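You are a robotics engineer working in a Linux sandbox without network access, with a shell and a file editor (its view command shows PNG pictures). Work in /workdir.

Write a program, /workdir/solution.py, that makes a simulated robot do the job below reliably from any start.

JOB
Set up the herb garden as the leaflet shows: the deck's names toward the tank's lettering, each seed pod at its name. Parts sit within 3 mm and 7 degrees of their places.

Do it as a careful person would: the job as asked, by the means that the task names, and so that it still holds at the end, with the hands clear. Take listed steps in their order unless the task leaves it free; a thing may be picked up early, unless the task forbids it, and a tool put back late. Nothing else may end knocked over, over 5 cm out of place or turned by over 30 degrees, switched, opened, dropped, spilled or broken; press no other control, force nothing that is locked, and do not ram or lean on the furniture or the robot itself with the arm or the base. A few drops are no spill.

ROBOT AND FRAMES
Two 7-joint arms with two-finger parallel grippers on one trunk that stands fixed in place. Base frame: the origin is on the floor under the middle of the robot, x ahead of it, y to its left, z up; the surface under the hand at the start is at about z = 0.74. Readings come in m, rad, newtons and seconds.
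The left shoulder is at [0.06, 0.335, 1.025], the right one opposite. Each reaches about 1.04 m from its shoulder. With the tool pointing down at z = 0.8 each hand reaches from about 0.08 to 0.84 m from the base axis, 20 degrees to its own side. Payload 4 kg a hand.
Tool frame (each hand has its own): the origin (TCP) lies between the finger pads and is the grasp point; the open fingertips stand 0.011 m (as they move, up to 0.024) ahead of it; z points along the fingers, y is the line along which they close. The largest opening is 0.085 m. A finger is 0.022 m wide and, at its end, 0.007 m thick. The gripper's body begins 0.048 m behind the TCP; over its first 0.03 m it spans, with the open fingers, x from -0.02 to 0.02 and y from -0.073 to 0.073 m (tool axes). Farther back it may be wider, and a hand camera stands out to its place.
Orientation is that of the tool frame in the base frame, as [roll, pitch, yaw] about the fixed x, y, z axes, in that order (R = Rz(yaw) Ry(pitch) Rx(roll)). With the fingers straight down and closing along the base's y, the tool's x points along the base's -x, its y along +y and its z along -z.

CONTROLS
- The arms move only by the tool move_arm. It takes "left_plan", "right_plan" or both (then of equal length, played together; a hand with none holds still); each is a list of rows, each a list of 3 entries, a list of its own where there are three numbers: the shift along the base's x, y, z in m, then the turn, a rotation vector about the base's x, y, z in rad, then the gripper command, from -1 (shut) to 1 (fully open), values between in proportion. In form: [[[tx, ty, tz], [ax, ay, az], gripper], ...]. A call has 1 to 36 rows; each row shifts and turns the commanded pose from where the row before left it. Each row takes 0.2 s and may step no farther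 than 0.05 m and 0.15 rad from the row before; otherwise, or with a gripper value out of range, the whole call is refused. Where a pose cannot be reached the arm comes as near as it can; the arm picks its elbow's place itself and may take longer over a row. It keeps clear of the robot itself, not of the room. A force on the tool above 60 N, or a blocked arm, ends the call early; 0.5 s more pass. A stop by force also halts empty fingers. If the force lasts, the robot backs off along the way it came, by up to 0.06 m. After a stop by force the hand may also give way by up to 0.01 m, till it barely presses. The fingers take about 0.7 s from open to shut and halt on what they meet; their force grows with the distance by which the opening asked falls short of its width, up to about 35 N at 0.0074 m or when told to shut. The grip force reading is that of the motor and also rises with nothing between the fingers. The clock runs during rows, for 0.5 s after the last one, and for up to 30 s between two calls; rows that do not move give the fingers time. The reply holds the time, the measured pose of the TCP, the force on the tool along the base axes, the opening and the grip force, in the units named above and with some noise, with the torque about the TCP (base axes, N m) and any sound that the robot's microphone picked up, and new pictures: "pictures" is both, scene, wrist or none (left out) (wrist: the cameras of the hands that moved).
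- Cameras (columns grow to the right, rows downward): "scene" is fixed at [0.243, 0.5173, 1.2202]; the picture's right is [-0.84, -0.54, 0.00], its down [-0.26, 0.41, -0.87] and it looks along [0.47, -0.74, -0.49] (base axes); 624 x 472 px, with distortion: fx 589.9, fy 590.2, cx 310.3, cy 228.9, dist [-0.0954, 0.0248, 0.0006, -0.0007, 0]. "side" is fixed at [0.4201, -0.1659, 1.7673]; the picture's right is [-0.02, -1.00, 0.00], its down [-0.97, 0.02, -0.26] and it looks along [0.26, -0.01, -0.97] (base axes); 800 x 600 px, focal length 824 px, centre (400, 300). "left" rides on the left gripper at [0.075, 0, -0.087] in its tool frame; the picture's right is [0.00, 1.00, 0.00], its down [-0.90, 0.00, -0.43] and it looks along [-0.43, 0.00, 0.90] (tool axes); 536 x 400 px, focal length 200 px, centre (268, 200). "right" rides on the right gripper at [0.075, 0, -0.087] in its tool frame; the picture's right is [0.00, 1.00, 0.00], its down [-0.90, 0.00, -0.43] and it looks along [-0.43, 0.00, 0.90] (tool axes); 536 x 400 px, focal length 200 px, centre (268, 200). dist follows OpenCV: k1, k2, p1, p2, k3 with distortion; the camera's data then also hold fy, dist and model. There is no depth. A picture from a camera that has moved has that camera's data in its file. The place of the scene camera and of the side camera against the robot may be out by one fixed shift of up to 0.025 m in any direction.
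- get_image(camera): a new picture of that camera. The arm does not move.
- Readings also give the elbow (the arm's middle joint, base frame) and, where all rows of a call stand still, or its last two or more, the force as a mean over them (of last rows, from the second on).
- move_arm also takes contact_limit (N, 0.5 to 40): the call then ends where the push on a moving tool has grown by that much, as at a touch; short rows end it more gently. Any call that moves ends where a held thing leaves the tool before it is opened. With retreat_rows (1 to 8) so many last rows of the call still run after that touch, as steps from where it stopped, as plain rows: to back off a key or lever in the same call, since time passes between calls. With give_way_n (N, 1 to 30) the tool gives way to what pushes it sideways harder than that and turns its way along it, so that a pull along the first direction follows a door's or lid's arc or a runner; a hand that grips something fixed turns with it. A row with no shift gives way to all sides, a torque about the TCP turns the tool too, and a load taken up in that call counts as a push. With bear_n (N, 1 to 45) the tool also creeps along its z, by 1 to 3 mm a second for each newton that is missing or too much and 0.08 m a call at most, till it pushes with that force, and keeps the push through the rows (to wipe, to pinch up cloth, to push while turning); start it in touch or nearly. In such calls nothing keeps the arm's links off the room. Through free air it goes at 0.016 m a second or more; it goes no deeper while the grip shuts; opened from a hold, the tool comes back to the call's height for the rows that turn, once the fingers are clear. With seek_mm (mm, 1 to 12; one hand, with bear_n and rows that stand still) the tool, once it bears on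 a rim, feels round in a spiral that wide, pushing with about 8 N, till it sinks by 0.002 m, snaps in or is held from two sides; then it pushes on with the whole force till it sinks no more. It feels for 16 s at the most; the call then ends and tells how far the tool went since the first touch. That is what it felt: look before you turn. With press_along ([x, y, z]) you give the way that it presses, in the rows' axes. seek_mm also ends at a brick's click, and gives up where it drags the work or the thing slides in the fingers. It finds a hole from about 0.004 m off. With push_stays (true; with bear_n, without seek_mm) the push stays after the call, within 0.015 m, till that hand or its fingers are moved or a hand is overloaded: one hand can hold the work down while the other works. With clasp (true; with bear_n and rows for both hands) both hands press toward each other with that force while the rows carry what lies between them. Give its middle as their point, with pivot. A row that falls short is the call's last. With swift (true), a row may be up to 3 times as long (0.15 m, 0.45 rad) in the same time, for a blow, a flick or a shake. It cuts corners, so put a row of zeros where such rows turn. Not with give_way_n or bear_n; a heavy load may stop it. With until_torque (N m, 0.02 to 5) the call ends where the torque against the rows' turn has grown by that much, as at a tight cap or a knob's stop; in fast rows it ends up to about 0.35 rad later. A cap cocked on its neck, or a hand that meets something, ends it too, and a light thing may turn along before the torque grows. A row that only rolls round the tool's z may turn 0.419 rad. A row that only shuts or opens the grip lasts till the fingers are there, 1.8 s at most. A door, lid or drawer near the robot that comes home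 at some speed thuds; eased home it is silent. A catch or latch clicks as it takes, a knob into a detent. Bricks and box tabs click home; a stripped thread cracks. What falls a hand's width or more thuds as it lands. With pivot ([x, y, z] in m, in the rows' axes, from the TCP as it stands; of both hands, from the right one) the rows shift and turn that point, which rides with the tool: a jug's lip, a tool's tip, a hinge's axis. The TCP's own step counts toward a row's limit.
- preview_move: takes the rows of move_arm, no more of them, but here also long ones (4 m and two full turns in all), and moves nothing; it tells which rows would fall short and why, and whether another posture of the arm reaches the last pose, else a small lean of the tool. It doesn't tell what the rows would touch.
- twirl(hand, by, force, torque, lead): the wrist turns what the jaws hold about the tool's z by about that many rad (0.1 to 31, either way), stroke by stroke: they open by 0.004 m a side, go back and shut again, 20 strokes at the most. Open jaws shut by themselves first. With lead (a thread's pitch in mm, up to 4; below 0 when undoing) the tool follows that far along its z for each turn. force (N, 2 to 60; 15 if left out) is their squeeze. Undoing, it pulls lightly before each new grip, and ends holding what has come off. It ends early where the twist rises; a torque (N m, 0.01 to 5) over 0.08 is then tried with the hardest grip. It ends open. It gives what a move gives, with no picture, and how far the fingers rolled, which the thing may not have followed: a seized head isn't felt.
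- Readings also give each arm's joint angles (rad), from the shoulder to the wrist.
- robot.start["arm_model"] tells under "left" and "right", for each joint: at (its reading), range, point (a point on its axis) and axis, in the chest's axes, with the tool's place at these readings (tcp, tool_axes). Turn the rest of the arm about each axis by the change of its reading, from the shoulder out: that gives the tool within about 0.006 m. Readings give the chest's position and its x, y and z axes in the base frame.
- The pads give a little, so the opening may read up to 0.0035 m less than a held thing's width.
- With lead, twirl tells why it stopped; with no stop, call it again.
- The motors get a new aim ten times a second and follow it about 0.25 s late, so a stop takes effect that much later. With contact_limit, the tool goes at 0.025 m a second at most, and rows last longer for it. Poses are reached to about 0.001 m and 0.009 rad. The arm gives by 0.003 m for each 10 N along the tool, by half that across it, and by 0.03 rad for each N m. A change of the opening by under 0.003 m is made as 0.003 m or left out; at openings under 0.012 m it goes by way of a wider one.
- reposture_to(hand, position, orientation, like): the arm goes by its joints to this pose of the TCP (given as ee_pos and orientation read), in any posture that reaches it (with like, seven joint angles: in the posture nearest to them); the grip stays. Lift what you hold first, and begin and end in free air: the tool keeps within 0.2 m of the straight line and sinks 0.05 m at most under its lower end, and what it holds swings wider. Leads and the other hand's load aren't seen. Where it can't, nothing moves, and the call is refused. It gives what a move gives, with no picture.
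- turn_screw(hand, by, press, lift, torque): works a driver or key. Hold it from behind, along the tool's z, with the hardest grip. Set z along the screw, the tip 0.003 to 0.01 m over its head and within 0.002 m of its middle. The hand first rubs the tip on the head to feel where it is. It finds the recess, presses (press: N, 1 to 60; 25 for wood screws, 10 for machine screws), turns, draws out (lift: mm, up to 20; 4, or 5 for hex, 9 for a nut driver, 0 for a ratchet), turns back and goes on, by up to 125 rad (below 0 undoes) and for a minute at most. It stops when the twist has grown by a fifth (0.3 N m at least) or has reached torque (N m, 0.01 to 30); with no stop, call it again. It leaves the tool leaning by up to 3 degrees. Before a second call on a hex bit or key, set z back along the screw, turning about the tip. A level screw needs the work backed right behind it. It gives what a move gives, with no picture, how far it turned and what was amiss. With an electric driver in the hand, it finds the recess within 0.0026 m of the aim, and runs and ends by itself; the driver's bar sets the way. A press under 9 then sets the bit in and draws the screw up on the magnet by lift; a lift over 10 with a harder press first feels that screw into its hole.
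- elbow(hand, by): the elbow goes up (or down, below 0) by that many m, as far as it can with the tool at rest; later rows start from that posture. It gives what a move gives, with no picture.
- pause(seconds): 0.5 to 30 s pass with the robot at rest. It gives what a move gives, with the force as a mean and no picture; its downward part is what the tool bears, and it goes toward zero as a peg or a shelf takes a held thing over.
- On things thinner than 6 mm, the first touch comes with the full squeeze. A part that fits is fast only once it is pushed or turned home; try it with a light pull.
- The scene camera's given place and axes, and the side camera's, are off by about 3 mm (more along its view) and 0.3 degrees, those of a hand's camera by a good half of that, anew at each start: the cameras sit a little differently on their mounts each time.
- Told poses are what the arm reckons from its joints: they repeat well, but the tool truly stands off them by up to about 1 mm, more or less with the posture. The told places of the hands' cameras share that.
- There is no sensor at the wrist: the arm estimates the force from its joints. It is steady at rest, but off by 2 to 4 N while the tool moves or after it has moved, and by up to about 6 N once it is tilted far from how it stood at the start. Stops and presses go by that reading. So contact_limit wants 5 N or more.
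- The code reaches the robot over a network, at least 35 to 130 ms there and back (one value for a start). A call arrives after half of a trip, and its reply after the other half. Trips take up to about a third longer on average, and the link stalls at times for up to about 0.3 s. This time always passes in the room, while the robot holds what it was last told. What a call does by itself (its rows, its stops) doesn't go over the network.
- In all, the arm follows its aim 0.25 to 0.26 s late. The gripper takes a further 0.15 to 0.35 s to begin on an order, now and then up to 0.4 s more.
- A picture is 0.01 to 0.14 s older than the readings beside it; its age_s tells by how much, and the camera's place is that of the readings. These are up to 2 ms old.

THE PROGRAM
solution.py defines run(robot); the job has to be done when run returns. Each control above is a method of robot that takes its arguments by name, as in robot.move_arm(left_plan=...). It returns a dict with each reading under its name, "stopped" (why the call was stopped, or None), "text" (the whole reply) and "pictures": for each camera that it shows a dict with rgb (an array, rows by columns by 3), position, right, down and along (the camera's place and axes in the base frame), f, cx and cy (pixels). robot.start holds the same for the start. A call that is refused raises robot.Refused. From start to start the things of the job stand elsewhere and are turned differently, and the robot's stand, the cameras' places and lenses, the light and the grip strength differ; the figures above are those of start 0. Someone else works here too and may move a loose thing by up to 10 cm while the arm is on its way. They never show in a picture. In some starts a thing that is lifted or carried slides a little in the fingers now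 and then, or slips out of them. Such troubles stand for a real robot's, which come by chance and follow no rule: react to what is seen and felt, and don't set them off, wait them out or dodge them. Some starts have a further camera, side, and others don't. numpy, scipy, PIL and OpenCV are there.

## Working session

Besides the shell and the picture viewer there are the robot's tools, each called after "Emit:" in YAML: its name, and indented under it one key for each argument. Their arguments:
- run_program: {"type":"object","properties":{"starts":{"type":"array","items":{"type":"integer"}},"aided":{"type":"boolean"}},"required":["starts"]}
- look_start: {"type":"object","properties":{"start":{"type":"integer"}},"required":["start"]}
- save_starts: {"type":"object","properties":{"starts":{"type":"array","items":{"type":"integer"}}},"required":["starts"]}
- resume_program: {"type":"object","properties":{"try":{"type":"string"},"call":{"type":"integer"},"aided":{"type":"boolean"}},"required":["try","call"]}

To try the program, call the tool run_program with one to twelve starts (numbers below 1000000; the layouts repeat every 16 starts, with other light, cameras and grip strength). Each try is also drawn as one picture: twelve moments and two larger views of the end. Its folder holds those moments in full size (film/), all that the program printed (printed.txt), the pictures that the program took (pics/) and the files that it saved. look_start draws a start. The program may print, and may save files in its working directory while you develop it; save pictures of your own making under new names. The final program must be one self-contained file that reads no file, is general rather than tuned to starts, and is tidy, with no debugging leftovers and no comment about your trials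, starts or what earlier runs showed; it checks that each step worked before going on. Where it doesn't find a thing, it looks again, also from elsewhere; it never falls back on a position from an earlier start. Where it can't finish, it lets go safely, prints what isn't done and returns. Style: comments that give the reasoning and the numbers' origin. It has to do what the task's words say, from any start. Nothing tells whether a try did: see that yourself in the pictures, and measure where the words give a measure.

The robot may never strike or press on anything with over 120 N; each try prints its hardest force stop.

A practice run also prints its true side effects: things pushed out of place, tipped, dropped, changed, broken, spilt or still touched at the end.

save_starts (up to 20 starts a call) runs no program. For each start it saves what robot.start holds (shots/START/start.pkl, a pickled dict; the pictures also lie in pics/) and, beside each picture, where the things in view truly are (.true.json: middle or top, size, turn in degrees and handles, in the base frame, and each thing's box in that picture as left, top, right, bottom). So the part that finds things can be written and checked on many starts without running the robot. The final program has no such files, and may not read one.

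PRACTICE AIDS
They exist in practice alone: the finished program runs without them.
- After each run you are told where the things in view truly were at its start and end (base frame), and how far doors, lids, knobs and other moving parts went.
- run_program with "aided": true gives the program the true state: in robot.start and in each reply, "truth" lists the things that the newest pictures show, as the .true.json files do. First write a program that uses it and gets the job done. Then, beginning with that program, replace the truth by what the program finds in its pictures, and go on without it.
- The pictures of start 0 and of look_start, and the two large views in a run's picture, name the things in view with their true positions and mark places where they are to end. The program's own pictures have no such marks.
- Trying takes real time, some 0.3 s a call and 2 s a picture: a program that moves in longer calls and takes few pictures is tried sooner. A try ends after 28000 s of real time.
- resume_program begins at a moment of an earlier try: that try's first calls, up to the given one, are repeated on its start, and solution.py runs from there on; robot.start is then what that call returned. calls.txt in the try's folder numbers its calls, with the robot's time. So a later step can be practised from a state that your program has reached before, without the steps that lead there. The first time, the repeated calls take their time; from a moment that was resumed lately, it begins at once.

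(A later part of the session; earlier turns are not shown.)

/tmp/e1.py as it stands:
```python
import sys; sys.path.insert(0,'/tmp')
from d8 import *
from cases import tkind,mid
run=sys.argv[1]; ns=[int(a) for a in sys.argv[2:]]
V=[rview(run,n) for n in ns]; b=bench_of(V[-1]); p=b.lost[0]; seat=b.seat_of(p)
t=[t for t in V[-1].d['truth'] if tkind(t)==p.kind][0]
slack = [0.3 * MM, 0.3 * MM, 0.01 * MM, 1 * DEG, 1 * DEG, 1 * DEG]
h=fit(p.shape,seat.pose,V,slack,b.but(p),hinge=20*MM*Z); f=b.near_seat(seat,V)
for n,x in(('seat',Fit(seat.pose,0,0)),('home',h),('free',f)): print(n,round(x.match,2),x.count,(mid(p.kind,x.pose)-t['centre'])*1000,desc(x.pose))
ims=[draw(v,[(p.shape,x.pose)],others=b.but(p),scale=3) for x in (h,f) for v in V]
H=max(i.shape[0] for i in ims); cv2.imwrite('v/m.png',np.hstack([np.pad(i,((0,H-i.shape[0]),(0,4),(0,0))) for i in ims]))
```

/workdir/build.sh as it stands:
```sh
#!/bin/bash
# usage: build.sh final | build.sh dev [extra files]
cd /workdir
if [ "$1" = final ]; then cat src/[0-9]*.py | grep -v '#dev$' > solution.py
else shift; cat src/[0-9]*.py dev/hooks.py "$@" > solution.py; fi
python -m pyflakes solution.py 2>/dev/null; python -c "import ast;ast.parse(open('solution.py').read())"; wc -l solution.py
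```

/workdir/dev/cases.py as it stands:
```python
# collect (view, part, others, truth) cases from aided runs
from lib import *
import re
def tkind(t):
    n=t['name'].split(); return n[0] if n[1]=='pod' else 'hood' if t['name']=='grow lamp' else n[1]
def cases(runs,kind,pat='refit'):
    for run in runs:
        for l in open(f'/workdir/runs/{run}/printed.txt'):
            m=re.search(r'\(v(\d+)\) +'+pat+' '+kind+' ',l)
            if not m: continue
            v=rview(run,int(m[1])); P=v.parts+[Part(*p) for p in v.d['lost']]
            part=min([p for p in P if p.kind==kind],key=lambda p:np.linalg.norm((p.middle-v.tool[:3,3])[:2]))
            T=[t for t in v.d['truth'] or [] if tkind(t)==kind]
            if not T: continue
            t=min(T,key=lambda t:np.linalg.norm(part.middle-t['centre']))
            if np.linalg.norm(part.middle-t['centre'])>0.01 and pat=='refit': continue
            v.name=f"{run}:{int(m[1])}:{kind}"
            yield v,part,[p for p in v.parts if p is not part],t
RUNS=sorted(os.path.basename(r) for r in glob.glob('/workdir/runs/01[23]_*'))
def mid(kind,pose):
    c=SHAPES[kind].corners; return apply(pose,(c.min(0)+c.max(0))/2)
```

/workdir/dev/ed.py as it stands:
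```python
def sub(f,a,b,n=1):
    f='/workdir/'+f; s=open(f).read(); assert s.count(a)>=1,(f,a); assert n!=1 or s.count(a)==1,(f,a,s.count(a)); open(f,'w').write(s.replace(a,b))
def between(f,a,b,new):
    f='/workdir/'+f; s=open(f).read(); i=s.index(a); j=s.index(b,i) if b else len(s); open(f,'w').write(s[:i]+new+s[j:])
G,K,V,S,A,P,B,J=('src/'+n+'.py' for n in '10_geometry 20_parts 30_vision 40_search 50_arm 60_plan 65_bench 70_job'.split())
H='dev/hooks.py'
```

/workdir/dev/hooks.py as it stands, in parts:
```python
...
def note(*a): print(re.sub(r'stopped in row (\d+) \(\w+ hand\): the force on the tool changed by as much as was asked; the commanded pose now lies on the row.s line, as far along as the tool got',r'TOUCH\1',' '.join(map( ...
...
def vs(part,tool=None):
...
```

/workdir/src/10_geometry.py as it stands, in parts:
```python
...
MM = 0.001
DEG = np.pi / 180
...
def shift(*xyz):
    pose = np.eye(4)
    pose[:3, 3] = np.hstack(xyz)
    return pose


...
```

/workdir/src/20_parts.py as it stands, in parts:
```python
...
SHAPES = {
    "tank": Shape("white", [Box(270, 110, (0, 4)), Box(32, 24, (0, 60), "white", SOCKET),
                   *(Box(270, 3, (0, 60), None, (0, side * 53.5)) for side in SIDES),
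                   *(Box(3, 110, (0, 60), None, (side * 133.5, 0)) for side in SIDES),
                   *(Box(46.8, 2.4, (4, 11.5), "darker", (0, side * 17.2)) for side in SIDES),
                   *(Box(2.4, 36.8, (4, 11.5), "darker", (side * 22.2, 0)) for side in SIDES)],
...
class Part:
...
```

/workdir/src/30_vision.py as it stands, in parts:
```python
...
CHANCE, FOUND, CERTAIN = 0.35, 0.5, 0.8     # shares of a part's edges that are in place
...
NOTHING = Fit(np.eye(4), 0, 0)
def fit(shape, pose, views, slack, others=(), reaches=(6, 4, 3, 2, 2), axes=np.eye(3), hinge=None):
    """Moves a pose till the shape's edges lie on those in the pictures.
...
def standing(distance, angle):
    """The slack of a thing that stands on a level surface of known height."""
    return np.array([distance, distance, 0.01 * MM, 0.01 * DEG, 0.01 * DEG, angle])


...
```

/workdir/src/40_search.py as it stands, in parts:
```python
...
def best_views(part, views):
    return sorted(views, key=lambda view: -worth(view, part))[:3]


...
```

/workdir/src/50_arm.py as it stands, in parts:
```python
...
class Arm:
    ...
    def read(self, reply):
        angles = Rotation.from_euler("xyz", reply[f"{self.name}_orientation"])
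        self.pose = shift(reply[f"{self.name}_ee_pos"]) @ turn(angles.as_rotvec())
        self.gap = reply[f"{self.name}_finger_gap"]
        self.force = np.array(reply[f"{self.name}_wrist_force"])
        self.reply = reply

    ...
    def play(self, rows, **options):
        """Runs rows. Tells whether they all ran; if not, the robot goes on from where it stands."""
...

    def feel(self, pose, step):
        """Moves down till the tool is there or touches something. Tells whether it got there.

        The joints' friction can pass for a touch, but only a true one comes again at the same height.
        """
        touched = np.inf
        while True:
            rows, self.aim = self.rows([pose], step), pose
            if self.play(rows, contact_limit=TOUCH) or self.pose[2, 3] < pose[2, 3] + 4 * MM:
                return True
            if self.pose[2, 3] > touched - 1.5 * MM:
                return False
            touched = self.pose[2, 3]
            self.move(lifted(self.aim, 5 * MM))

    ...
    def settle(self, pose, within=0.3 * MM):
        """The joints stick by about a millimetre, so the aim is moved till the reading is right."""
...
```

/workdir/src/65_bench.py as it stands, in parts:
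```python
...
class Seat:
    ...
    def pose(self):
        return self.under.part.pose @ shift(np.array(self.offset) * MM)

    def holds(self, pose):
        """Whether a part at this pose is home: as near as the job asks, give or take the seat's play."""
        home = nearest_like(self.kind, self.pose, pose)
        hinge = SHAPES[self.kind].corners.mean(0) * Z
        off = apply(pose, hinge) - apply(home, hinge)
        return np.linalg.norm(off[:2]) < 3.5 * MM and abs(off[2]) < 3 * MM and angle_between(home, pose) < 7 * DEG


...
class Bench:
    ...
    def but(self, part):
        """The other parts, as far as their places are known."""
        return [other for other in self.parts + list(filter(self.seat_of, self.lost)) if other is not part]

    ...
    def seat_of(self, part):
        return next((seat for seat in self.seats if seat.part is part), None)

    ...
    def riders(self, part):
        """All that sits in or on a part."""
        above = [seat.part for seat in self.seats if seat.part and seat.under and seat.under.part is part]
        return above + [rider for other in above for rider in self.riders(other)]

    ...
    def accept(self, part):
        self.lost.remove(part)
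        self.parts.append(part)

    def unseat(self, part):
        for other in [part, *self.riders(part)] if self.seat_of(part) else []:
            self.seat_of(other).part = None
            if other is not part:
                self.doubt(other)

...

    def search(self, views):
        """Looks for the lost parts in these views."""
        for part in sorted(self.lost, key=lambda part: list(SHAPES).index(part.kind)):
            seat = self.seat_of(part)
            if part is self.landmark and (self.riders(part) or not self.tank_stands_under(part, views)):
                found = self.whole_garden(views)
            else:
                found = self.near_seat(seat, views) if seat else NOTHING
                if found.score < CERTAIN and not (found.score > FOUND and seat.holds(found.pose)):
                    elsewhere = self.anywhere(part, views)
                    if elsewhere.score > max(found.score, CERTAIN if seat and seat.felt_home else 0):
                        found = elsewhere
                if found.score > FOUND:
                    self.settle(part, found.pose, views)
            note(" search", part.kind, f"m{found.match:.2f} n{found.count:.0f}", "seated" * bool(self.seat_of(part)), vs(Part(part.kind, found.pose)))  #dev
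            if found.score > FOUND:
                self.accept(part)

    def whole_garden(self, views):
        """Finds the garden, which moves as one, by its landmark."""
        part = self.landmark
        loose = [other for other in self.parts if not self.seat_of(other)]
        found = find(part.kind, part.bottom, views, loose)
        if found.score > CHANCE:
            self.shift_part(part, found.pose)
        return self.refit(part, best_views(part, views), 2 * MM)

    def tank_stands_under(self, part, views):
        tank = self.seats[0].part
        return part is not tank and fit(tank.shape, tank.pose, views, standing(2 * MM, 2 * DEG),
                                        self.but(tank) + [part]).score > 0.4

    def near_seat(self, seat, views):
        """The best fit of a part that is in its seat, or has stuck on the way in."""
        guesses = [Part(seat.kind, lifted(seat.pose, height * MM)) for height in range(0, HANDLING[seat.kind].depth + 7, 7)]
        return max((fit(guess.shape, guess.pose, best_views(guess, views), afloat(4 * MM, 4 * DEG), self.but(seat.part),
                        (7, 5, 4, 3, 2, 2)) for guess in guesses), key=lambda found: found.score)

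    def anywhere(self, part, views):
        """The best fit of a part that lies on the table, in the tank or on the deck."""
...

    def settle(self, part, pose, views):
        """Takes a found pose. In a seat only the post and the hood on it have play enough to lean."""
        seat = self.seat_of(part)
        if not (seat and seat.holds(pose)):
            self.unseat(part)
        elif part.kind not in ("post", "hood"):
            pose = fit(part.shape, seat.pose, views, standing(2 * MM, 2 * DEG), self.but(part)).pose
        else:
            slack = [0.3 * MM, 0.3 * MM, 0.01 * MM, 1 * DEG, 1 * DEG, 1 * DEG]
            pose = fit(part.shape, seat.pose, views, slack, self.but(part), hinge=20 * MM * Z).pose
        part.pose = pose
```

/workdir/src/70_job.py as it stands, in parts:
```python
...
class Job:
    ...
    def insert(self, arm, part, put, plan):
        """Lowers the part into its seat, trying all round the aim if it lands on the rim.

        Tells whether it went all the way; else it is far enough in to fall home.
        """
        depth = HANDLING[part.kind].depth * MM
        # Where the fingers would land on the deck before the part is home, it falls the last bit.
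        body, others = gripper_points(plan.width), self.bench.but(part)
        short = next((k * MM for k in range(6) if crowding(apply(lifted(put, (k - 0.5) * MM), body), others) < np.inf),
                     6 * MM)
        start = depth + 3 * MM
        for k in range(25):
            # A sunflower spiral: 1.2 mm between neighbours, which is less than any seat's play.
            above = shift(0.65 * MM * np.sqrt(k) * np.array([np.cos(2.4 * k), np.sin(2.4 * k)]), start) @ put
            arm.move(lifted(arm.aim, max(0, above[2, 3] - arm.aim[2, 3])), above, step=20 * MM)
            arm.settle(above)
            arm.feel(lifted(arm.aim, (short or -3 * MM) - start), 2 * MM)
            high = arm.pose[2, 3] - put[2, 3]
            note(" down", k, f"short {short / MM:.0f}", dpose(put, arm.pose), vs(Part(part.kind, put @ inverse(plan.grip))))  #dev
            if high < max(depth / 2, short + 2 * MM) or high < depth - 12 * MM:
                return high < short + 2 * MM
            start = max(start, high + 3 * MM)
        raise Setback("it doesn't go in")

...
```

```bash
cd /workdir && python - <<'E'
import sys; sys.path.insert(0,'dev')
from ed import *
a=open(B).read()
i=a.index("    def search(self, views):"); j=a.index("    def whole_garden")
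new='''    def search(self, views):
        """Looks for the lost parts in these views; for those in a seat, only once the garden is found."""
        for part in sorted(self.lost, key=lambda part: list(SHAPES).index(part.kind)):
            if part is self.landmark and (self.riders(part) or not self.tank_stands_under(part, views)):
                found = self.whole_garden(views)
            elif part is self.landmark or not (self.seat_of(part) and self.landmark in self.lost):
                found = self.locate(part, views)
            else:
                continue
            note(" search", part.kind, f"m{found.match:.2f} n{found.count:.0f}", "seated" * bool(self.seat_of(part)), vs(Part(part.kind, found.pose)))  #dev
            if found.score > FOUND:
                self.accept(part)

    def locate(self, part, views):
        """Finds one part: home in its seat, stuck on the way in, or somewhere else.

        A free fit always does a little better than one that is held to the seat, so it has to do
        clearly better; the more so if the hand felt the part go home.
        """
        seat, found = self.seat_of(part), NOTHING
        if seat:
            home, found = self.in_seat(seat, views), self.near_seat(seat, views)
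            note("  home", f"{home.score:.2f} free {found.score:.2f}", seat.holds(found.pose), seat.felt_home)  #dev
            lead = np.inf if seat.holds(found.pose) else 0.2 if seat.felt_home else 0.05
            if home.score > max(FOUND, found.score - lead) and seat.holds(home.pose):
                part.pose = home.pose
                return home
        if found.score < CERTAIN:
            found = max(found, self.anywhere(part, views), key=lambda found: found.score)
        if found.score < (CERTAIN if seat and seat.felt_home else FOUND):
            return NOTHING
        if not (seat and seat.holds(found.pose)):
            self.unseat(part)
        part.pose = found.pose
        return found

'''
a=a[:i]+new+a[j:]
i=a.index("    def settle(self, part, pose, views):")
a=a[:i].rstrip()+"\n"
i=a.index("    def near_seat(self")
new='''    def in_seat(self, seat, views):
        """The fit of a part that is home. Only the post and the hood on it have play enough to lean."""
        leans = seat.kind in ("post", "hood")
        slack = [0.3 * MM, 0.3 * MM, 0.01 * MM, 1 * DEG, 1 * DEG, 1 * DEG] if leans else standing(2 * MM, 2 * DEG)
        home = Part(seat.kind, seat.pose)
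        return fit(home.shape, home.pose, best_views(home, views), slack, self.but(seat.part), hinge=20 * MM * Z)

'''
a=a[:i]+new+a[i:]
open(B,'w').write(a)
sub(A,'''    def feel(self, pose, step):
        """Moves down till the tool is there or touches something. Tells whether it got there.

        The joints' friction can pass for a touch, but only a true one comes again at the same height.
        """
        touched = np.inf
''','''    def feel(self, pose, step, touched=np.inf):
        """Moves down till the tool is there or touches something. Tells whether it got there.

        The joints' friction can pass for a touch, but only a true one comes again at the same height.
        touched is the height of an earlier one.
        """
''')
sub(J,'''        start = depth + 3 * MM
        for k in range(25):
            # A sunflower spiral: 1.2 mm between neighbours, which is less than any seat's play.
            above = shift(0.65 * MM * np.sqrt(k)''','''        start, rim = depth + 3 * MM, np.inf
        for k in range(16):
            # A sunflower spiral with 1.8 mm between neighbours; the tightest seat takes in 1.5 mm each way.
            above = shift(1 * MM * np.sqrt(k)''')
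sub(J,'''(short or -3 * MM) - start), 2 * MM)
''','''(short or -3 * MM) - start), 2 * MM, rim)
''')
sub(J,'''            start = max(start, high + 3 * MM)
''','''            start, rim = max(start, high + 3 * MM), min(rim, arm.pose[2, 3])
''')
E
sed -n '/def insert/,/doesn.t go in/p' src/70_job.py; for a in "019_start7 177 178 179" ; do python /tmp/e1.py $a; done
```

```text
    def insert(self, arm, part, put, plan):
        """Lowers the part into its seat, trying all round the aim if it lands on the rim.

        Tells whether it went all the way; else it is far enough in to fall home.
        """
        depth = HANDLING[part.kind].depth * MM
        # Where the fingers would land on the deck before the part is home, it falls the last bit.
        body, others = gripper_points(plan.width), self.bench.but(part)
        short = next((k * MM for k in range(6) if crowding(apply(lifted(put, (k - 0.5) * MM), body), others) < np.inf),
                     6 * MM)
        start, rim = depth + 3 * MM, np.inf
        for k in range(16):
            # A sunflower spiral with 1.8 mm between neighbours; the tightest seat takes in 1.5 mm each way.
            above = shift(1 * MM * np.sqrt(k) * np.array([np.cos(2.4 * k), np.sin(2.4 * k)]), start) @ put
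            arm.move(lifted(arm.aim, max(0, above[2, 3] - arm.aim[2, 3])), above, step=20 * MM)
            arm.settle(above)
            arm.feel(lifted(arm.aim, (short or -3 * MM) - start), 2 * MM, rim)
            high = arm.pose[2, 3] - put[2, 3]
            note(" down", k, f"short {short / MM:.0f}", dpose(put, arm.pose), vs(Part(part.kind, put @ inverse(plan.grip))))  #dev
            if high < max(depth / 2, short + 2 * MM) or high < depth - 12 * MM:
                return high < short + 2 * MM
            start, rim = max(start, high + 3 * MM), min(rim, arm.pose[2, 3])
        raise Setback("it doesn't go in")
seat 0 0 [-1.5669  0.4084 -0.0337] [754.4 -185.6 765.0] rpy[-0.0 -0.0 -90.0]
home 0.75 57.333333333333336 [-0.5032 -0.3603 -0.0457] [754.2 -185.4 765.0] rpy[-0.9 0.7 -90.0]
free 0.78 84.66666666666667 [ 3.6692  0.4134 -1.0348] [762.6 -184.0 764.0] rpy[2.1 1.2 -91.1]
```

```bash
cd /workdir && ./build.sh dev
```

```text
1678 solution.py
```

Emit:
run_program:
  starts: [112,113,114,115,116,117,118,119,120,121,122,123]
  aided: true

```text
start 112: the program ran to its end; ended at 793 s after 560 calls; force stops 0; side effects: none; picture: runs/020_start112/film.png
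truly, at the start (base frame, m): garden tank middle [0.684, -0.155, 0.77], turned -85.0 degrees; water pump middle [0.481, 0.061, 0.763], turned -77.0 degrees; planting deck middle [0.499, -0.147, 0.754], turned -89.0 degrees; grow basket middle [0.68, 0.055, 0.759], turned -83.0 degrees; basil pod middle [0.495, -0.424, 0.764], turned -103.0 degrees; grow dome middle [0.612, -0.353, 0.758], turned -82.0 degrees; grow basket middle [0.681, 0.135, 0.759], turned -99.0 degrees; dill pod middle [0.557, -0.324, 0.764], turned -77.0 degrees; grow dome middle [0.631, -0.43, 0.758], turned -94.0 degrees; grow basket middle [0.75, 0.058, 0.759], turned -72.0 degrees; chive pod middle [0.47, -0.355, 0.764], turned -91.0 degrees; grow dome middle [0.699, -0.35, 0.758], turned -92.0 degrees; grow basket middle [0.76, 0.137, 0.759], turned -110.0 degrees; thyme pod middle [0.549, -0.423, 0.764], turned -100.0 degrees; grow dome middle [0.814, -0.422, 0.758], turned -57.0 degrees; lamp post middle [0.594, 0.099, 0.747], turned 9.0 degrees
truly, at the end (base frame, m): garden tank middle [0.684, -0.155, 0.77], turned -85.0 degrees; water pump middle [0.671, -0.156, 0.767], turned -85.0 degrees; planting deck middle [0.671, -0.156, 0.807], turned -85.0 degrees; grow basket middle [0.687, -0.253, 0.795], turned -47.0 degrees; basil pod middle [0.668, -0.059, 0.804], turned -66.0 degrees; grow dome middle [0.687, -0.253, 0.822], turned -77.0 degrees; grow basket middle [0.681, -0.196, 0.795], turned -66.0 degrees; dill pod middle [0.673, -0.117, 0.804], turned -57.0 degrees; grow dome middle [0.682, -0.195, 0.822], turned -74.0 degrees; grow basket middle [0.673, -0.116, 0.795], turned -100.0 degrees; chive pod middle [0.681, -0.196, 0.804], turned -67.0 degrees; grow dome middle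 [0.673, -0.116, 0.822], turned -71.0 degrees; grow basket middle [0.668, -0.058, 0.795], turned -136.0 degrees; thyme pod middle [0.687, -0.253, 0.804], turned -82.0 degrees; grow dome middle [0.668, -0.058, 0.822], turned -21.0 degrees; lamp post middle [0.738, -0.15, 0.845], turned -85.0 degrees
ue True
 search hood m0.95 n510 seated [737.8 -148.5 901.0 | 2.5 -0.2 -84.9]
The garden is set up.

start 113: the program ran to its end; ended at 798 s after 561 calls; force stops 0; side effects: none; picture: runs/020_start113/film.png
truly, at the start (base frame, m): garden tank middle [0.71, -0.172, 0.77], turned -77.0 degrees; water pump middle [0.474, 0.069, 0.763], turned -70.0 degrees; planting deck middle [0.497, -0.164, 0.754], turned -86.0 degrees; grow basket middle [0.654, 0.032, 0.759], turned -73.0 degrees; basil pod middle [0.563, -0.444, 0.764], turned -111.0 degrees; grow dome middle [0.597, -0.363, 0.758], turned -93.0 degrees; grow basket middle [0.672, 0.116, 0.759], turned -77.0 degrees; dill pod middle [0.653, -0.372, 0.764], turned -65.0 degrees; grow dome middle [0.64, -0.435, 0.758], turned -70.0 degrees; grow basket middle [0.811, 0.065, 0.759], turned -118.0 degrees; chive pod middle [0.47, -0.335, 0.764], turned -97.0 degrees; grow dome middle [0.778, -0.364, 0.758], turned -105.0 degrees; grow basket middle [0.718, 0.052, 0.759], turned -112.0 degrees; thyme pod middle [0.542, -0.37, 0.764], turned -87.0 degrees; grow dome middle [0.71, -0.371, 0.758], turned -82.0 degrees; lamp post middle [0.582, 0.087, 0.747], turned 12.0 degrees
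truly, at the end (base frame, m): garden tank middle [0.71, -0.172, 0.77], turned -77.0 degrees; water pump middle [0.697, -0.174, 0.767], turned -77.0 degrees; planting deck middle [0.697, -0.175, 0.807], turned -77.0 degrees; grow basket middle [0.726, -0.269, 0.795], turned -76.0 degrees; basil pod middle [0.681, -0.078, 0.804], turned -81.0 degrees; grow dome middle [0.726, -0.269, 0.822], turned -77.0 degrees; grow basket middle [0.712, -0.213, 0.795], turned -49.0 degrees; dill pod middle [0.694, -0.135, 0.804], turned -10.0 degrees; grow dome middle [0.713, -0.213, 0.822], turned -42.0 degrees; grow basket middle [0.68, -0.079, 0.795], turned -136.0 degrees; chive pod middle [0.712, -0.214, 0.804], turned -82.0 degrees; grow dome middle [0.681, -0.078, 0.822], turned -76.0 degrees; grow basket middle [0.694, -0.135, 0.795], turned -67.0 degrees; thyme pod middle [0.726, -0.27, 0.804], turned -75.0 degrees; grow dome middle [0.695, -0.134, 0.822], turned -55.0 degrees; lamp post middle [0.763, -0.16, 0.845], turned 103.0 degrees
ue True
 search hood m0.92 n505 seated [762.5 -159.0 901.0 | 2.8 -0.1 -77.0]
The garden is set up.

start 114: the program ran to its end; ended at 804 s after 572 calls; force stops 0; side effects: none; picture: runs/020_start114/film.png
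truly, at the start (base frame, m): garden tank middle [0.698, -0.124, 0.77], turned -88.0 degrees; water pump middle [0.538, 0.049, 0.763], turned -111.0 degrees; planting deck middle [0.527, -0.14, 0.754], turned -93.0 degrees; grow basket middle [0.666, 0.053, 0.759], turned -113.0 degrees; basil pod middle [0.529, -0.459, 0.764], turned -69.0 degrees; grow dome middle [0.606, -0.337, 0.758], turned -61.0 degrees; grow basket middle [0.67, 0.15, 0.759], turned -64.0 degrees; dill pod middle [0.533, -0.337, 0.764], turned -85.0 degrees; grow dome middle [0.612, -0.447, 0.758], turned -100.0 degrees; grow basket middle [0.784, 0.053, 0.759], turned -72.0 degrees; chive pod middle [0.484, -0.337, 0.764], turned -73.0 degrees; grow dome middle [0.683, -0.353, 0.758], turned -118.0 degrees; grow basket middle [0.817, 0.124, 0.759], turned -126.0 degrees; thyme pod middle [0.547, -0.388, 0.764], turned -96.0 degrees; grow dome middle [0.764, -0.47, 0.758], turned -97.0 degrees; lamp post middle [0.61, 0.111, 0.747], turned 4.0 degrees
truly, at the end (base frame, m): garden tank middle [0.698, -0.124, 0.77], turned -88.0 degrees; planting deck middle [0.685, -0.124, 0.807], turned -88.0 degrees; grow basket middle [0.694, -0.221, 0.795], turned -128.0 degrees; basil pod middle [0.686, -0.025, 0.804], turned -34.0 degrees; grow dome middle [0.694, -0.221, 0.822], turned -59.0 degrees; grow basket middle [0.692, -0.163, 0.795], turned -33.0 degrees; dill pod middle [0.688, -0.082, 0.804], turned -40.0 degrees; grow dome middle [0.692, -0.162, 0.822], turned -68.0 degrees; grow basket middle [0.688, -0.083, 0.795], turned -102.0 degrees; chive pod middle [0.691, -0.163, 0.804], turned -55.0 degrees; grow dome middle [0.689, -0.083, 0.822], turned -86.0 degrees; grow basket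 middle [0.686, -0.026, 0.795], turned -153.0 degrees; thyme pod middle [0.694, -0.221, 0.804], turned -79.0 degrees; grow dome middle [0.686, -0.025, 0.822], turned -66.0 degrees; lamp post middle [0.752, -0.122, 0.845], turned -88.0 degrees; grow lamp middle [0.712, -0.124, 0.913], turned -88.0 degrees
rue True
 search hood m0.90 n479 seated [751.6 -123.9 901.0 | 2.4 0.4 -88.0]
The garden is set up.

start 115: the program ran to its end; ended at 819 s after 582 calls; force stops 0; side effects: none; picture: runs/020_start115/film.png
truly, at the start (base frame, m): garden tank middle [0.722, -0.163, 0.77], turned -93.0 degrees; water pump middle [0.531, 0.071, 0.763], turned -79.0 degrees; planting deck middle [0.562, -0.138, 0.754], turned -85.0 degrees; grow basket middle [0.668, 0.042, 0.759], turned -80.0 degrees; basil pod middle [0.46, -0.431, 0.764], turned -96.0 degrees; grow dome middle [0.626, -0.364, 0.758], turned -78.0 degrees; grow basket middle [0.66, 0.133, 0.759], turned -98.0 degrees; dill pod middle [0.565, -0.341, 0.764], turned -92.0 degrees; grow dome middle [0.616, -0.453, 0.758], turned -74.0 degrees; grow basket middle [0.762, 0.06, 0.759], turned -85.0 degrees; chive pod middle [0.511, -0.342, 0.764], turned -125.0 degrees; grow dome middle [0.77, -0.375, 0.758], turned -83.0 degrees; grow basket middle [0.776, 0.121, 0.759], turned -120.0 degrees; thyme pod middle [0.552, -0.398, 0.764], turned -102.0 degrees; grow dome middle [0.698, -0.399, 0.758], turned -104.0 degrees; lamp post middle [0.594, 0.127, 0.747], turned -11.0 degrees
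truly, at the end (base frame, m): garden tank middle [0.722, -0.163, 0.77], turned -93.0 degrees; water pump middle [0.709, -0.163, 0.767], turned -94.0 degrees; planting deck middle [0.709, -0.162, 0.807], turned -93.0 degrees; grow basket middle [0.71, -0.26, 0.795], turned -83.0 degrees; basil pod middle [0.721, -0.064, 0.804], turned -69.0 degrees; grow dome middle [0.71, -0.261, 0.822], turned -67.0 degrees; grow basket middle [0.714, -0.202, 0.795], turned -71.0 degrees; dill pod middle [0.716, -0.123, 0.804], turned -66.0 degrees; grow dome middle [0.714, -0.202, 0.822], turned -48.0 degrees; grow basket middle [0.716, -0.123, 0.795], turned -43.0 degrees; chive pod middle [0.713, -0.202, 0.804], turned -114.0 degrees; grow dome middle [0.721, -0.063, 0.822], turned -57.0 degrees; grow basket middle [0.721, -0.064, 0.795], turned -139.0 degrees; thyme pod middle [0.71, -0.261, 0.804], turned -90.0 degrees; grow dome middle [0.716, -0.124, 0.822], turned -78.0 degrees; lamp post middle [0.776, -0.167, 0.845], turned -93.0 degrees
rue True
 search hood m0.79 n493 seated [777.4 -169.8 901.0 | 1.8 0.5 -94.1]
The garden is set up.

start 116: the program ran to its end; ended at 810 s after 585 calls; force stops 0; side effects: none; picture: runs/020_start116/film.png
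truly, at the start (base frame, m): garden tank middle [0.713, -0.161, 0.77], turned -92.0 degrees; water pump middle [0.52, 0.098, 0.763], turned -82.0 degrees; planting deck middle [0.525, -0.141, 0.754], turned -95.0 degrees; grow basket middle [0.642, 0.029, 0.759], turned -82.0 degrees; basil pod middle [0.55, -0.476, 0.764], turned -121.0 degrees; grow dome middle [0.612, -0.357, 0.758], turned -104.0 degrees; grow basket middle [0.675, 0.101, 0.759], turned -105.0 degrees; dill pod middle [0.528, -0.339, 0.764], turned -90.0 degrees; grow dome middle [0.768, -0.443, 0.758], turned -80.0 degrees; grow basket middle [0.725, 0.028, 0.759], turned -103.0 degrees; chive pod middle [0.455, -0.364, 0.764], turned -100.0 degrees; grow dome middle [0.783, -0.36, 0.758], turned -96.0 degrees; grow basket middle [0.835, 0.106, 0.759], turned -81.0 degrees; thyme pod middle [0.64, -0.436, 0.764], turned -61.0 degrees; grow dome middle [0.709, -0.364, 0.758], turned -94.0 degrees; lamp post middle [0.575, 0.11, 0.747], turned 8.0 degrees
truly, at the end (base frame, m): garden tank middle [0.713, -0.161, 0.77], turned -92.0 degrees; water pump middle [0.7, -0.161, 0.767], turned -92.0 degrees; planting deck middle [0.7, -0.161, 0.807], turned -92.0 degrees; grow basket middle [0.702, -0.259, 0.795], turned -83.0 degrees; basil pod middle [0.709, -0.063, 0.804], turned -88.0 degrees; grow dome middle [0.702, -0.259, 0.822], turned -84.0 degrees; grow basket middle [0.704, -0.2, 0.795], turned -78.0 degrees; dill pod middle [0.706, -0.12, 0.804], turned -61.0 degrees; grow dome middle [0.706, -0.12, 0.822], turned -38.0 degrees; grow basket middle [0.706, -0.12, 0.795], turned -90.0 degrees; chive pod middle [0.704, -0.2, 0.804], turned -89.0 degrees; grow dome middle [0.71,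 -0.062, 0.822], turned -38.0 degrees; grow basket middle [0.709, -0.062, 0.795], turned -126.0 degrees; thyme pod middle [0.702, -0.259, 0.804], turned -50.0 degrees; grow dome middle [0.704, -0.201, 0.822], turned -81.0 degrees; lamp post middle [0.768, -0.162, 0.845], turned -92.0 degrees
ue True
 search hood m0.87 n488 seated [766.3 -162.4 901.0 | 2.0 -0.0 -91.7]
The garden is set up.

start 117: the program ran to its end; ended at 860 s after 578 calls; force stops 0; side effects: none; picture: runs/020_start117/film.png
truly, at the start (base frame, m): garden tank middle [0.7, -0.168, 0.77], turned -97.0 degrees; water pump middle [0.466, 0.05, 0.763], turned -64.0 degrees; planting deck middle [0.5, -0.175, 0.754], turned -86.0 degrees; grow basket middle [0.647, 0.045, 0.759], turned -79.0 degrees; basil pod middle [0.466, -0.412, 0.764], turned -88.0 degrees; grow dome middle [0.61, -0.373, 0.758], turned -88.0 degrees; grow basket middle [0.797, 0.07, 0.759], turned -62.0 degrees; dill pod middle [0.54, -0.343, 0.764], turned -80.0 degrees; grow dome middle [0.578, -0.471, 0.758], turned -83.0 degrees; grow basket middle [0.714, 0.064, 0.759], turned -87.0 degrees; chive pod middle [0.439, -0.355, 0.764], turned -106.0 degrees; grow dome middle [0.773, -0.369, 0.758], turned -87.0 degrees; grow basket middle [0.646, 0.127, 0.759], turned -123.0 degrees; thyme pod middle [0.509, -0.437, 0.764], turned -90.0 degrees; grow dome middle [0.66, -0.445, 0.758], turned -83.0 degrees; lamp post middle [0.53, 0.088, 0.747], turned 7.0 degrees
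truly, at the end (base frame, m): garden tank middle [0.7, -0.168, 0.77], turned -97.0 degrees; water pump middle [0.687, -0.167, 0.767], turned -97.0 degrees; planting deck middle [0.687, -0.167, 0.807], turned -97.0 degrees; grow basket middle [0.68, -0.265, 0.795], turned -101.0 degrees; basil pod middle [0.706, -0.069, 0.804], turned -71.0 degrees; grow dome middle [0.686, -0.207, 0.822], turned -66.0 degrees; grow basket middle [0.706, -0.07, 0.795], turned -85.0 degrees; dill pod middle [0.696, -0.127, 0.804], turned -57.0 degrees; grow dome middle [0.68, -0.265, 0.822], turned -56.0 degrees; grow basket middle [0.697, -0.127, 0.795], turned -65.0 degrees; chive pod middle [0.687, -0.208, 0.804], turned -81.0 degrees; grow dome middle [0.706, -0.07, 0.822], turned -64.0 degrees; grow basket middle [0.687, -0.207, 0.795], turned -127.0 degrees; thyme pod middle [0.68, -0.266, 0.804], turned -70.0 degrees; grow dome middle [0.698, -0.127, 0.822], turned -45.0 degrees; lamp post middle [0.755, -0.175, 0.845], turned -97.0 degrees
ue True
 search hood m0.91 n504 seated [753.7 -175.0 901.0 | 2.3 -0.1 -97.4]
The garden is set up.

start 118: the program ran to its end; ended at 762 s after 551 calls; force stops 0; side effects: none; picture: runs/020_start118/film.png
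truly, at the start (base frame, m): garden tank middle [0.72, -0.154, 0.77], turned -121.0 degrees; water pump middle [0.462, 0.066, 0.763], turned -111.0 degrees; planting deck middle [0.498, -0.145, 0.754], turned -90.0 degrees; grow basket middle [0.634, 0.035, 0.759], turned -89.0 degrees; basil pod middle [0.551, -0.467, 0.764], turned -97.0 degrees; grow dome middle [0.614, -0.36, 0.758], turned -109.0 degrees; grow basket middle [0.652, 0.094, 0.759], turned -77.0 degrees; dill pod middle [0.555, -0.347, 0.764], turned -89.0 degrees; grow dome middle [0.639, -0.464, 0.758], turned -96.0 degrees; grow basket middle [0.78, 0.036, 0.759], turned -66.0 degrees; chive pod middle [0.46, -0.375, 0.764], turned -110.0 degrees; grow dome middle [0.698, -0.363, 0.758], turned -90.0 degrees; grow basket middle [0.721, 0.113, 0.759], turned -108.0 degrees; thyme pod middle [0.552, -0.392, 0.764], turned -105.0 degrees; grow dome middle [0.779, -0.424, 0.758], turned -102.0 degrees; lamp post middle [0.562, 0.144, 0.747], turned 9.0 degrees
truly, at the end (base frame, m): garden tank middle [0.72, -0.154, 0.77], turned -121.0 degrees; water pump middle [0.709, -0.148, 0.767], turned -120.0 degrees; planting deck middle [0.709, -0.147, 0.807], turned -121.0 degrees; grow basket middle [0.664, -0.234, 0.795], turned -105.0 degrees; basil pod middle [0.764, -0.065, 0.804], turned -67.0 degrees; grow dome middle [0.664, -0.233, 0.822], turned -95.0 degrees; grow basket middle [0.693, -0.183, 0.795], turned -76.0 degrees; dill pod middle [0.734, -0.115, 0.804], turned -88.0 degrees; grow dome middle [0.693, -0.183, 0.822], turned -67.0 degrees; grow basket middle [0.763, -0.065, 0.795], turned -65.0 degrees; chive pod middle [0.693, -0.183, 0.804], turned -94.0 degrees; grow dome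 middle [0.735, -0.115, 0.822], turned -76.0 degrees; grow basket middle [0.734, -0.115, 0.795], turned -107.0 degrees; thyme pod middle [0.663, -0.234, 0.804], turned -88.0 degrees; grow dome middle [0.764, -0.065, 0.822], turned -72.0 degrees; lamp post middle [0.767, -0.182, 0.845], turned 59.0 degrees
e True
 search hood m0.95 n501 seated [766.0 -181.4 901.0 | 2.3 -0.0 -120.7]
The garden is set up.

start 119: the program ran to its end; ended at 834 s after 614 calls; force stops 0; side effects: none; picture: runs/020_start119/film.png
truly, at the start (base frame, m): garden tank middle [0.7, -0.185, 0.77], turned -91.0 degrees; water pump middle [0.504, 0.059, 0.763], turned -79.0 degrees; planting deck middle [0.529, -0.169, 0.754], turned -80.0 degrees; grow basket middle [0.653, 0.041, 0.759], turned -103.0 degrees; basil pod middle [0.451, -0.382, 0.764], turned -98.0 degrees; grow dome middle [0.613, -0.363, 0.758], turned -83.0 degrees; grow basket middle [0.645, 0.144, 0.759], turned -80.0 degrees; dill pod middle [0.526, -0.343, 0.764], turned -100.0 degrees; grow dome middle [0.619, -0.443, 0.758], turned -76.0 degrees; grow basket middle [0.739, 0.058, 0.759], turned -81.0 degrees; chive pod middle [0.475, -0.339, 0.764], turned -91.0 degrees; grow dome middle [0.742, -0.368, 0.758], turned -97.0 degrees; grow basket middle [0.818, 0.076, 0.759], turned -62.0 degrees; thyme pod middle [0.541, -0.407, 0.764], turned -75.0 degrees; grow dome middle [0.752, -0.466, 0.758], turned -93.0 degrees; lamp post middle [0.578, 0.137, 0.747], turned -10.0 degrees
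truly, at the end (base frame, m): garden tank middle [0.7, -0.185, 0.77], turned -91.0 degrees; water pump middle [0.686, -0.185, 0.767], turned -91.0 degrees; planting deck middle [0.687, -0.185, 0.807], turned -91.0 degrees; grow basket middle [0.692, -0.283, 0.795], turned -118.0 degrees; basil pod middle [0.695, -0.088, 0.804], turned -72.0 degrees; grow dome middle [0.692, -0.283, 0.822], turned -69.0 degrees; grow basket middle [0.694, -0.225, 0.795], turned -66.0 degrees; dill pod middle [0.695, -0.145, 0.804], turned -72.0 degrees; grow dome middle [0.693, -0.225, 0.822], turned -63.0 degrees; grow basket middle [0.695, -0.145, 0.795], turned -51.0 degrees; chive pod middle [0.694, -0.225, 0.804], turned -73.0 degrees; grow dome middle [0.695, -0.145, 0.822], turned -113.0 degrees; grow basket middle [0.695, -0.088, 0.795], turned -91.0 degrees; thyme pod middle [0.692, -0.283, 0.804], turned -62.0 degrees; grow dome middle [0.695, -0.088, 0.822], turned -51.0 degrees; lamp post middle [0.755, -0.187, 0.845], turned -91.0 degrees
ue True
 search hood m0.93 n514 seated [754.2 -186.7 901.0 | 2.7 -0.1 -91.4]
The garden is set up.

start 120: the program ran to its end; ended at 963 s after 693 calls; force stops 0; side effects: none; picture: runs/020_start120/film.png
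truly, at the start (base frame, m): garden tank middle [0.713, -0.166, 0.77], turned -76.0 degrees; water pump middle [0.462, 0.039, 0.763], turned -95.0 degrees; planting deck middle [0.493, -0.175, 0.754], turned -91.0 degrees; grow basket middle [0.794, 0.023, 0.759], turned -86.0 degrees; basil pod middle [0.46, -0.429, 0.764], turned -94.0 degrees; grow dome middle [0.598, -0.364, 0.758], turned -50.0 degrees; grow basket middle [0.649, 0.06, 0.759], turned -112.0 degrees; dill pod middle [0.536, -0.354, 0.764], turned -74.0 degrees; grow dome middle [0.586, -0.457, 0.758], turned -87.0 degrees; grow basket middle [0.847, -0.024, 0.759], turned -88.0 degrees; chive pod middle [0.483, -0.351, 0.764], turned -96.0 degrees; grow dome middle [0.738, -0.369, 0.758], turned -83.0 degrees; grow basket middle [0.613, 0.168, 0.759], turned -114.0 degrees; thyme pod middle [0.651, -0.444, 0.764], turned -78.0 degrees; grow dome middle [0.757, -0.445, 0.758], turned -57.0 degrees; lamp post middle [0.52, 0.087, 0.747], turned 9.0 degrees
truly, at the end (base frame, m): garden tank middle [0.713, -0.166, 0.77], turned -76.0 degrees; water pump middle [0.7, -0.169, 0.767], turned -77.0 degrees; planting deck middle [0.7, -0.169, 0.807], turned -76.0 degrees; grow basket middle [0.696, -0.128, 0.795], turned -118.0 degrees; basil pod middle [0.683, -0.073, 0.804], turned -66.0 degrees; grow dome middle [0.729, -0.262, 0.822], turned -37.0 degrees; grow basket middle [0.729, -0.262, 0.795], turned -142.0 degrees; dill pod middle [0.697, -0.128, 0.804], turned -58.0 degrees; grow dome middle [0.716, -0.206, 0.822], turned -58.0 degrees; grow basket middle [0.683, -0.073, 0.795], turned -76.0 degrees; chive pod middle [0.716, -0.207, 0.804], turned -82.0 degrees; grow dome middle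 [0.697, -0.129, 0.822], turned -84.0 degrees; grow basket middle [0.716, -0.207, 0.795], turned -99.0 degrees; thyme pod middle [0.729, -0.263, 0.804], turned -62.0 degrees; grow dome middle [0.683, -0.073, 0.822], turned -29.0 degrees; lamp post middle [0.766, -0.153, 0.845], turned 104.0 degrees
ue True
 search hood m0.95 n509 seated [765.9 -154.4 901.0 | 2.1 -0.1 -76.4]
The garden is set up.

start 121: the program ran to its end; ended at 1100 s after 774 calls; force stops 0; side effects: none; picture: runs/020_start121/film.png
truly, at the start (base frame, m): garden tank middle [0.698, -0.134, 0.77], turned -90.0 degrees; water pump middle [0.535, 0.083, 0.763], turned -103.0 degrees; planting deck middle [0.532, -0.142, 0.754], turned -80.0 degrees; grow basket middle [0.659, 0.062, 0.759], turned -100.0 degrees; basil pod middle [0.452, -0.396, 0.764], turned -75.0 degrees; grow dome middle [0.603, -0.34, 0.758], turned -117.0 degrees; grow basket middle [0.667, 0.137, 0.759], turned -91.0 degrees; dill pod middle [0.526, -0.347, 0.764], turned -83.0 degrees; grow dome middle [0.62, -0.441, 0.758], turned -81.0 degrees; grow basket middle [0.718, 0.046, 0.759], turned -88.0 degrees; chive pod middle [0.448, -0.342, 0.764], turned -77.0 degrees; grow dome middle [0.72, -0.323, 0.758], turned -108.0 degrees; grow basket middle [0.779, 0.095, 0.759], turned -119.0 degrees; thyme pod middle [0.526, -0.449, 0.764], turned -89.0 degrees; grow dome middle [0.696, -0.44, 0.758], turned -73.0 degrees; lamp post middle [0.599, 0.141, 0.747], turned 1.0 degrees
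truly, at the end (base frame, m): garden tank middle [0.698, -0.135, 0.77], turned -90.0 degrees; water pump middle [0.685, -0.135, 0.767], turned -90.0 degrees; planting deck middle [0.685, -0.135, 0.807], turned -90.0 degrees; grow basket middle [0.692, -0.233, 0.795], turned -84.0 degrees; basil pod middle [0.693, -0.039, 0.804], turned -102.0 degrees; grow dome middle [0.692, -0.233, 0.822], turned -102.0 degrees; grow basket middle [0.692, -0.096, 0.795], turned -122.0 degrees; dill pod middle [0.692, -0.096, 0.804], turned -70.0 degrees; grow dome middle [0.691, -0.174, 0.822], turned -51.0 degrees; grow basket middle [0.691, -0.175, 0.795], turned -90.0 degrees; chive pod middle [0.691, -0.175, 0.804], turned -63.0 degrees; grow dome middle [0.692, -0.038, 0.822], turned -108.0 degrees; grow basket middle [0.692, -0.038, 0.795], turned -150.0 degrees; thyme pod middle [0.692, -0.233, 0.804], turned -58.0 degrees; grow dome middle [0.692, -0.096, 0.822], turned -42.0 degrees; lamp post middle [0.753, -0.135, 0.845], turned -90.0 degrees
rue True
 search hood m0.89 n494 seated [752.2 -135.9 901.0 | 1.7 0.1 -90.2]
The garden is set up.

start 122: the program ran to its end; ended at 844 s after 603 calls; force stops 0; side effects: none; picture: runs/020_start122/film.png
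truly, at the start (base frame, m): garden tank middle [0.71, -0.156, 0.77], turned -96.0 degrees; water pump middle [0.507, 0.02, 0.763], turned -71.0 degrees; planting deck middle [0.503, -0.168, 0.754], turned -90.0 degrees; grow basket middle [0.636, 0.035, 0.759], turned -104.0 degrees; basil pod middle [0.534, -0.485, 0.764], turned -92.0 degrees; grow dome middle [0.605, -0.364, 0.758], turned -87.0 degrees; grow basket middle [0.639, 0.114, 0.759], turned -76.0 degrees; dill pod middle [0.588, -0.275, 0.764], turned -103.0 degrees; grow dome middle [0.592, -0.447, 0.758], turned -90.0 degrees; grow basket middle [0.768, 0.03, 0.759], turned -82.0 degrees; chive pod middle [0.54, -0.441, 0.764], turned -86.0 degrees; grow dome middle [0.768, -0.357, 0.758], turned -83.0 degrees; grow basket middle [0.7, 0.108, 0.759], turned -86.0 degrees; thyme pod middle [0.516, -0.351, 0.764], turned -68.0 degrees; grow dome middle [0.701, -0.427, 0.758], turned -66.0 degrees; lamp post middle [0.56, 0.139, 0.747], turned -2.0 degrees
truly, at the end (base frame, m): garden tank middle [0.71, -0.156, 0.77], turned -96.0 degrees; water pump middle [0.697, -0.154, 0.767], turned -95.0 degrees; planting deck middle [0.697, -0.154, 0.807], turned -96.0 degrees; grow basket middle [0.693, -0.252, 0.795], turned -124.0 degrees; basil pod middle [0.713, -0.057, 0.804], turned -78.0 degrees; grow dome middle [0.699, -0.195, 0.822], turned -63.0 degrees; grow basket middle [0.699, -0.195, 0.795], turned -51.0 degrees; dill pod middle [0.706, -0.115, 0.804], turned -106.0 degrees; grow dome middle [0.692, -0.252, 0.822], turned -65.0 degrees; grow basket middle [0.713, -0.057, 0.795], turned -103.0 degrees; chive pod middle [0.699, -0.194, 0.804], turned -31.0 degrees; grow dome middle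 [0.713, -0.057, 0.822], turned -59.0 degrees; grow basket middle [0.706, -0.114, 0.795], turned -49.0 degrees; thyme pod middle [0.692, -0.252, 0.804], turned -55.0 degrees; grow dome middle [0.707, -0.114, 0.822], turned -41.0 degrees; lamp post middle [0.765, -0.161, 0.845], turned 84.0 degrees
ue True
 search hood m0.92 n514 seated [763.8 -160.2 901.0 | 2.0 -0.1 -95.3]
The garden is set up.

start 123: the program ran to its end; ended at 931 s after 709 calls; force stops 0; side effects: none; picture: runs/020_start123/film.png
truly, at the start (base frame, m): garden tank middle [0.703, -0.171, 0.77], turned -97.0 degrees; water pump middle [0.505, 0.101, 0.763], turned -75.0 degrees; planting deck middle [0.505, -0.149, 0.754], turned -101.0 degrees; grow basket middle [0.673, 0.026, 0.759], turned -80.0 degrees; basil pod middle [0.527, -0.443, 0.764], turned -80.0 degrees; grow dome middle [0.613, -0.362, 0.758], turned -92.0 degrees; grow basket middle [0.652, 0.119, 0.759], turned -107.0 degrees; dill pod middle [0.562, -0.323, 0.764], turned -89.0 degrees; grow dome middle [0.621, -0.442, 0.758], turned -81.0 degrees; grow basket middle [0.785, 0.027, 0.759], turned -94.0 degrees; chive pod middle [0.492, -0.329, 0.764], turned -80.0 degrees; grow dome middle [0.73, -0.36, 0.758], turned -111.0 degrees; grow basket middle [0.756, 0.162, 0.759], turned -77.0 degrees; thyme pod middle [0.479, -0.4, 0.764], turned -108.0 degrees; grow dome middle [0.738, -0.474, 0.758], turned -122.0 degrees; lamp post middle [0.559, 0.099, 0.747], turned 6.0 degrees
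truly, at the end (base frame, m): garden tank middle [0.703, -0.171, 0.77], turned -97.0 degrees; water pump middle [0.69, -0.169, 0.767], turned -97.0 degrees; planting deck middle [0.69, -0.169, 0.807], turned -97.0 degrees; grow basket middle [0.684, -0.266, 0.795], turned -86.0 degrees; basil pod middle [0.707, -0.071, 0.804], turned -40.0 degrees; grow dome middle [0.685, -0.266, 0.822], turned -84.0 degrees; grow basket middle [0.69, -0.209, 0.795], turned -97.0 degrees; dill pod middle [0.701, -0.13, 0.804], turned -66.0 degrees; grow dome middle [0.69, -0.209, 0.822], turned -58.0 degrees; grow basket middle [0.702, -0.129, 0.795], turned -54.0 degrees; chive pod middle [0.69, -0.209, 0.804], turned -74.0 degrees; grow dome middle [0.702, -0.128, 0.822], turned -88.0 degrees; grow basket middle [0.707, -0.072, 0.795], turned -99.0 degrees; thyme pod middle [0.684, -0.266, 0.804], turned -83.0 degrees; grow dome middle [0.708, -0.071, 0.822], turned -84.0 degrees; lamp post middle [0.757, -0.177, 0.845], turned -97.0 degrees
lse True
 search hood m0.92 n502 seated [757.0 -175.7 901.0 | 2.0 0.2 -97.0]
The garden is set up.
```

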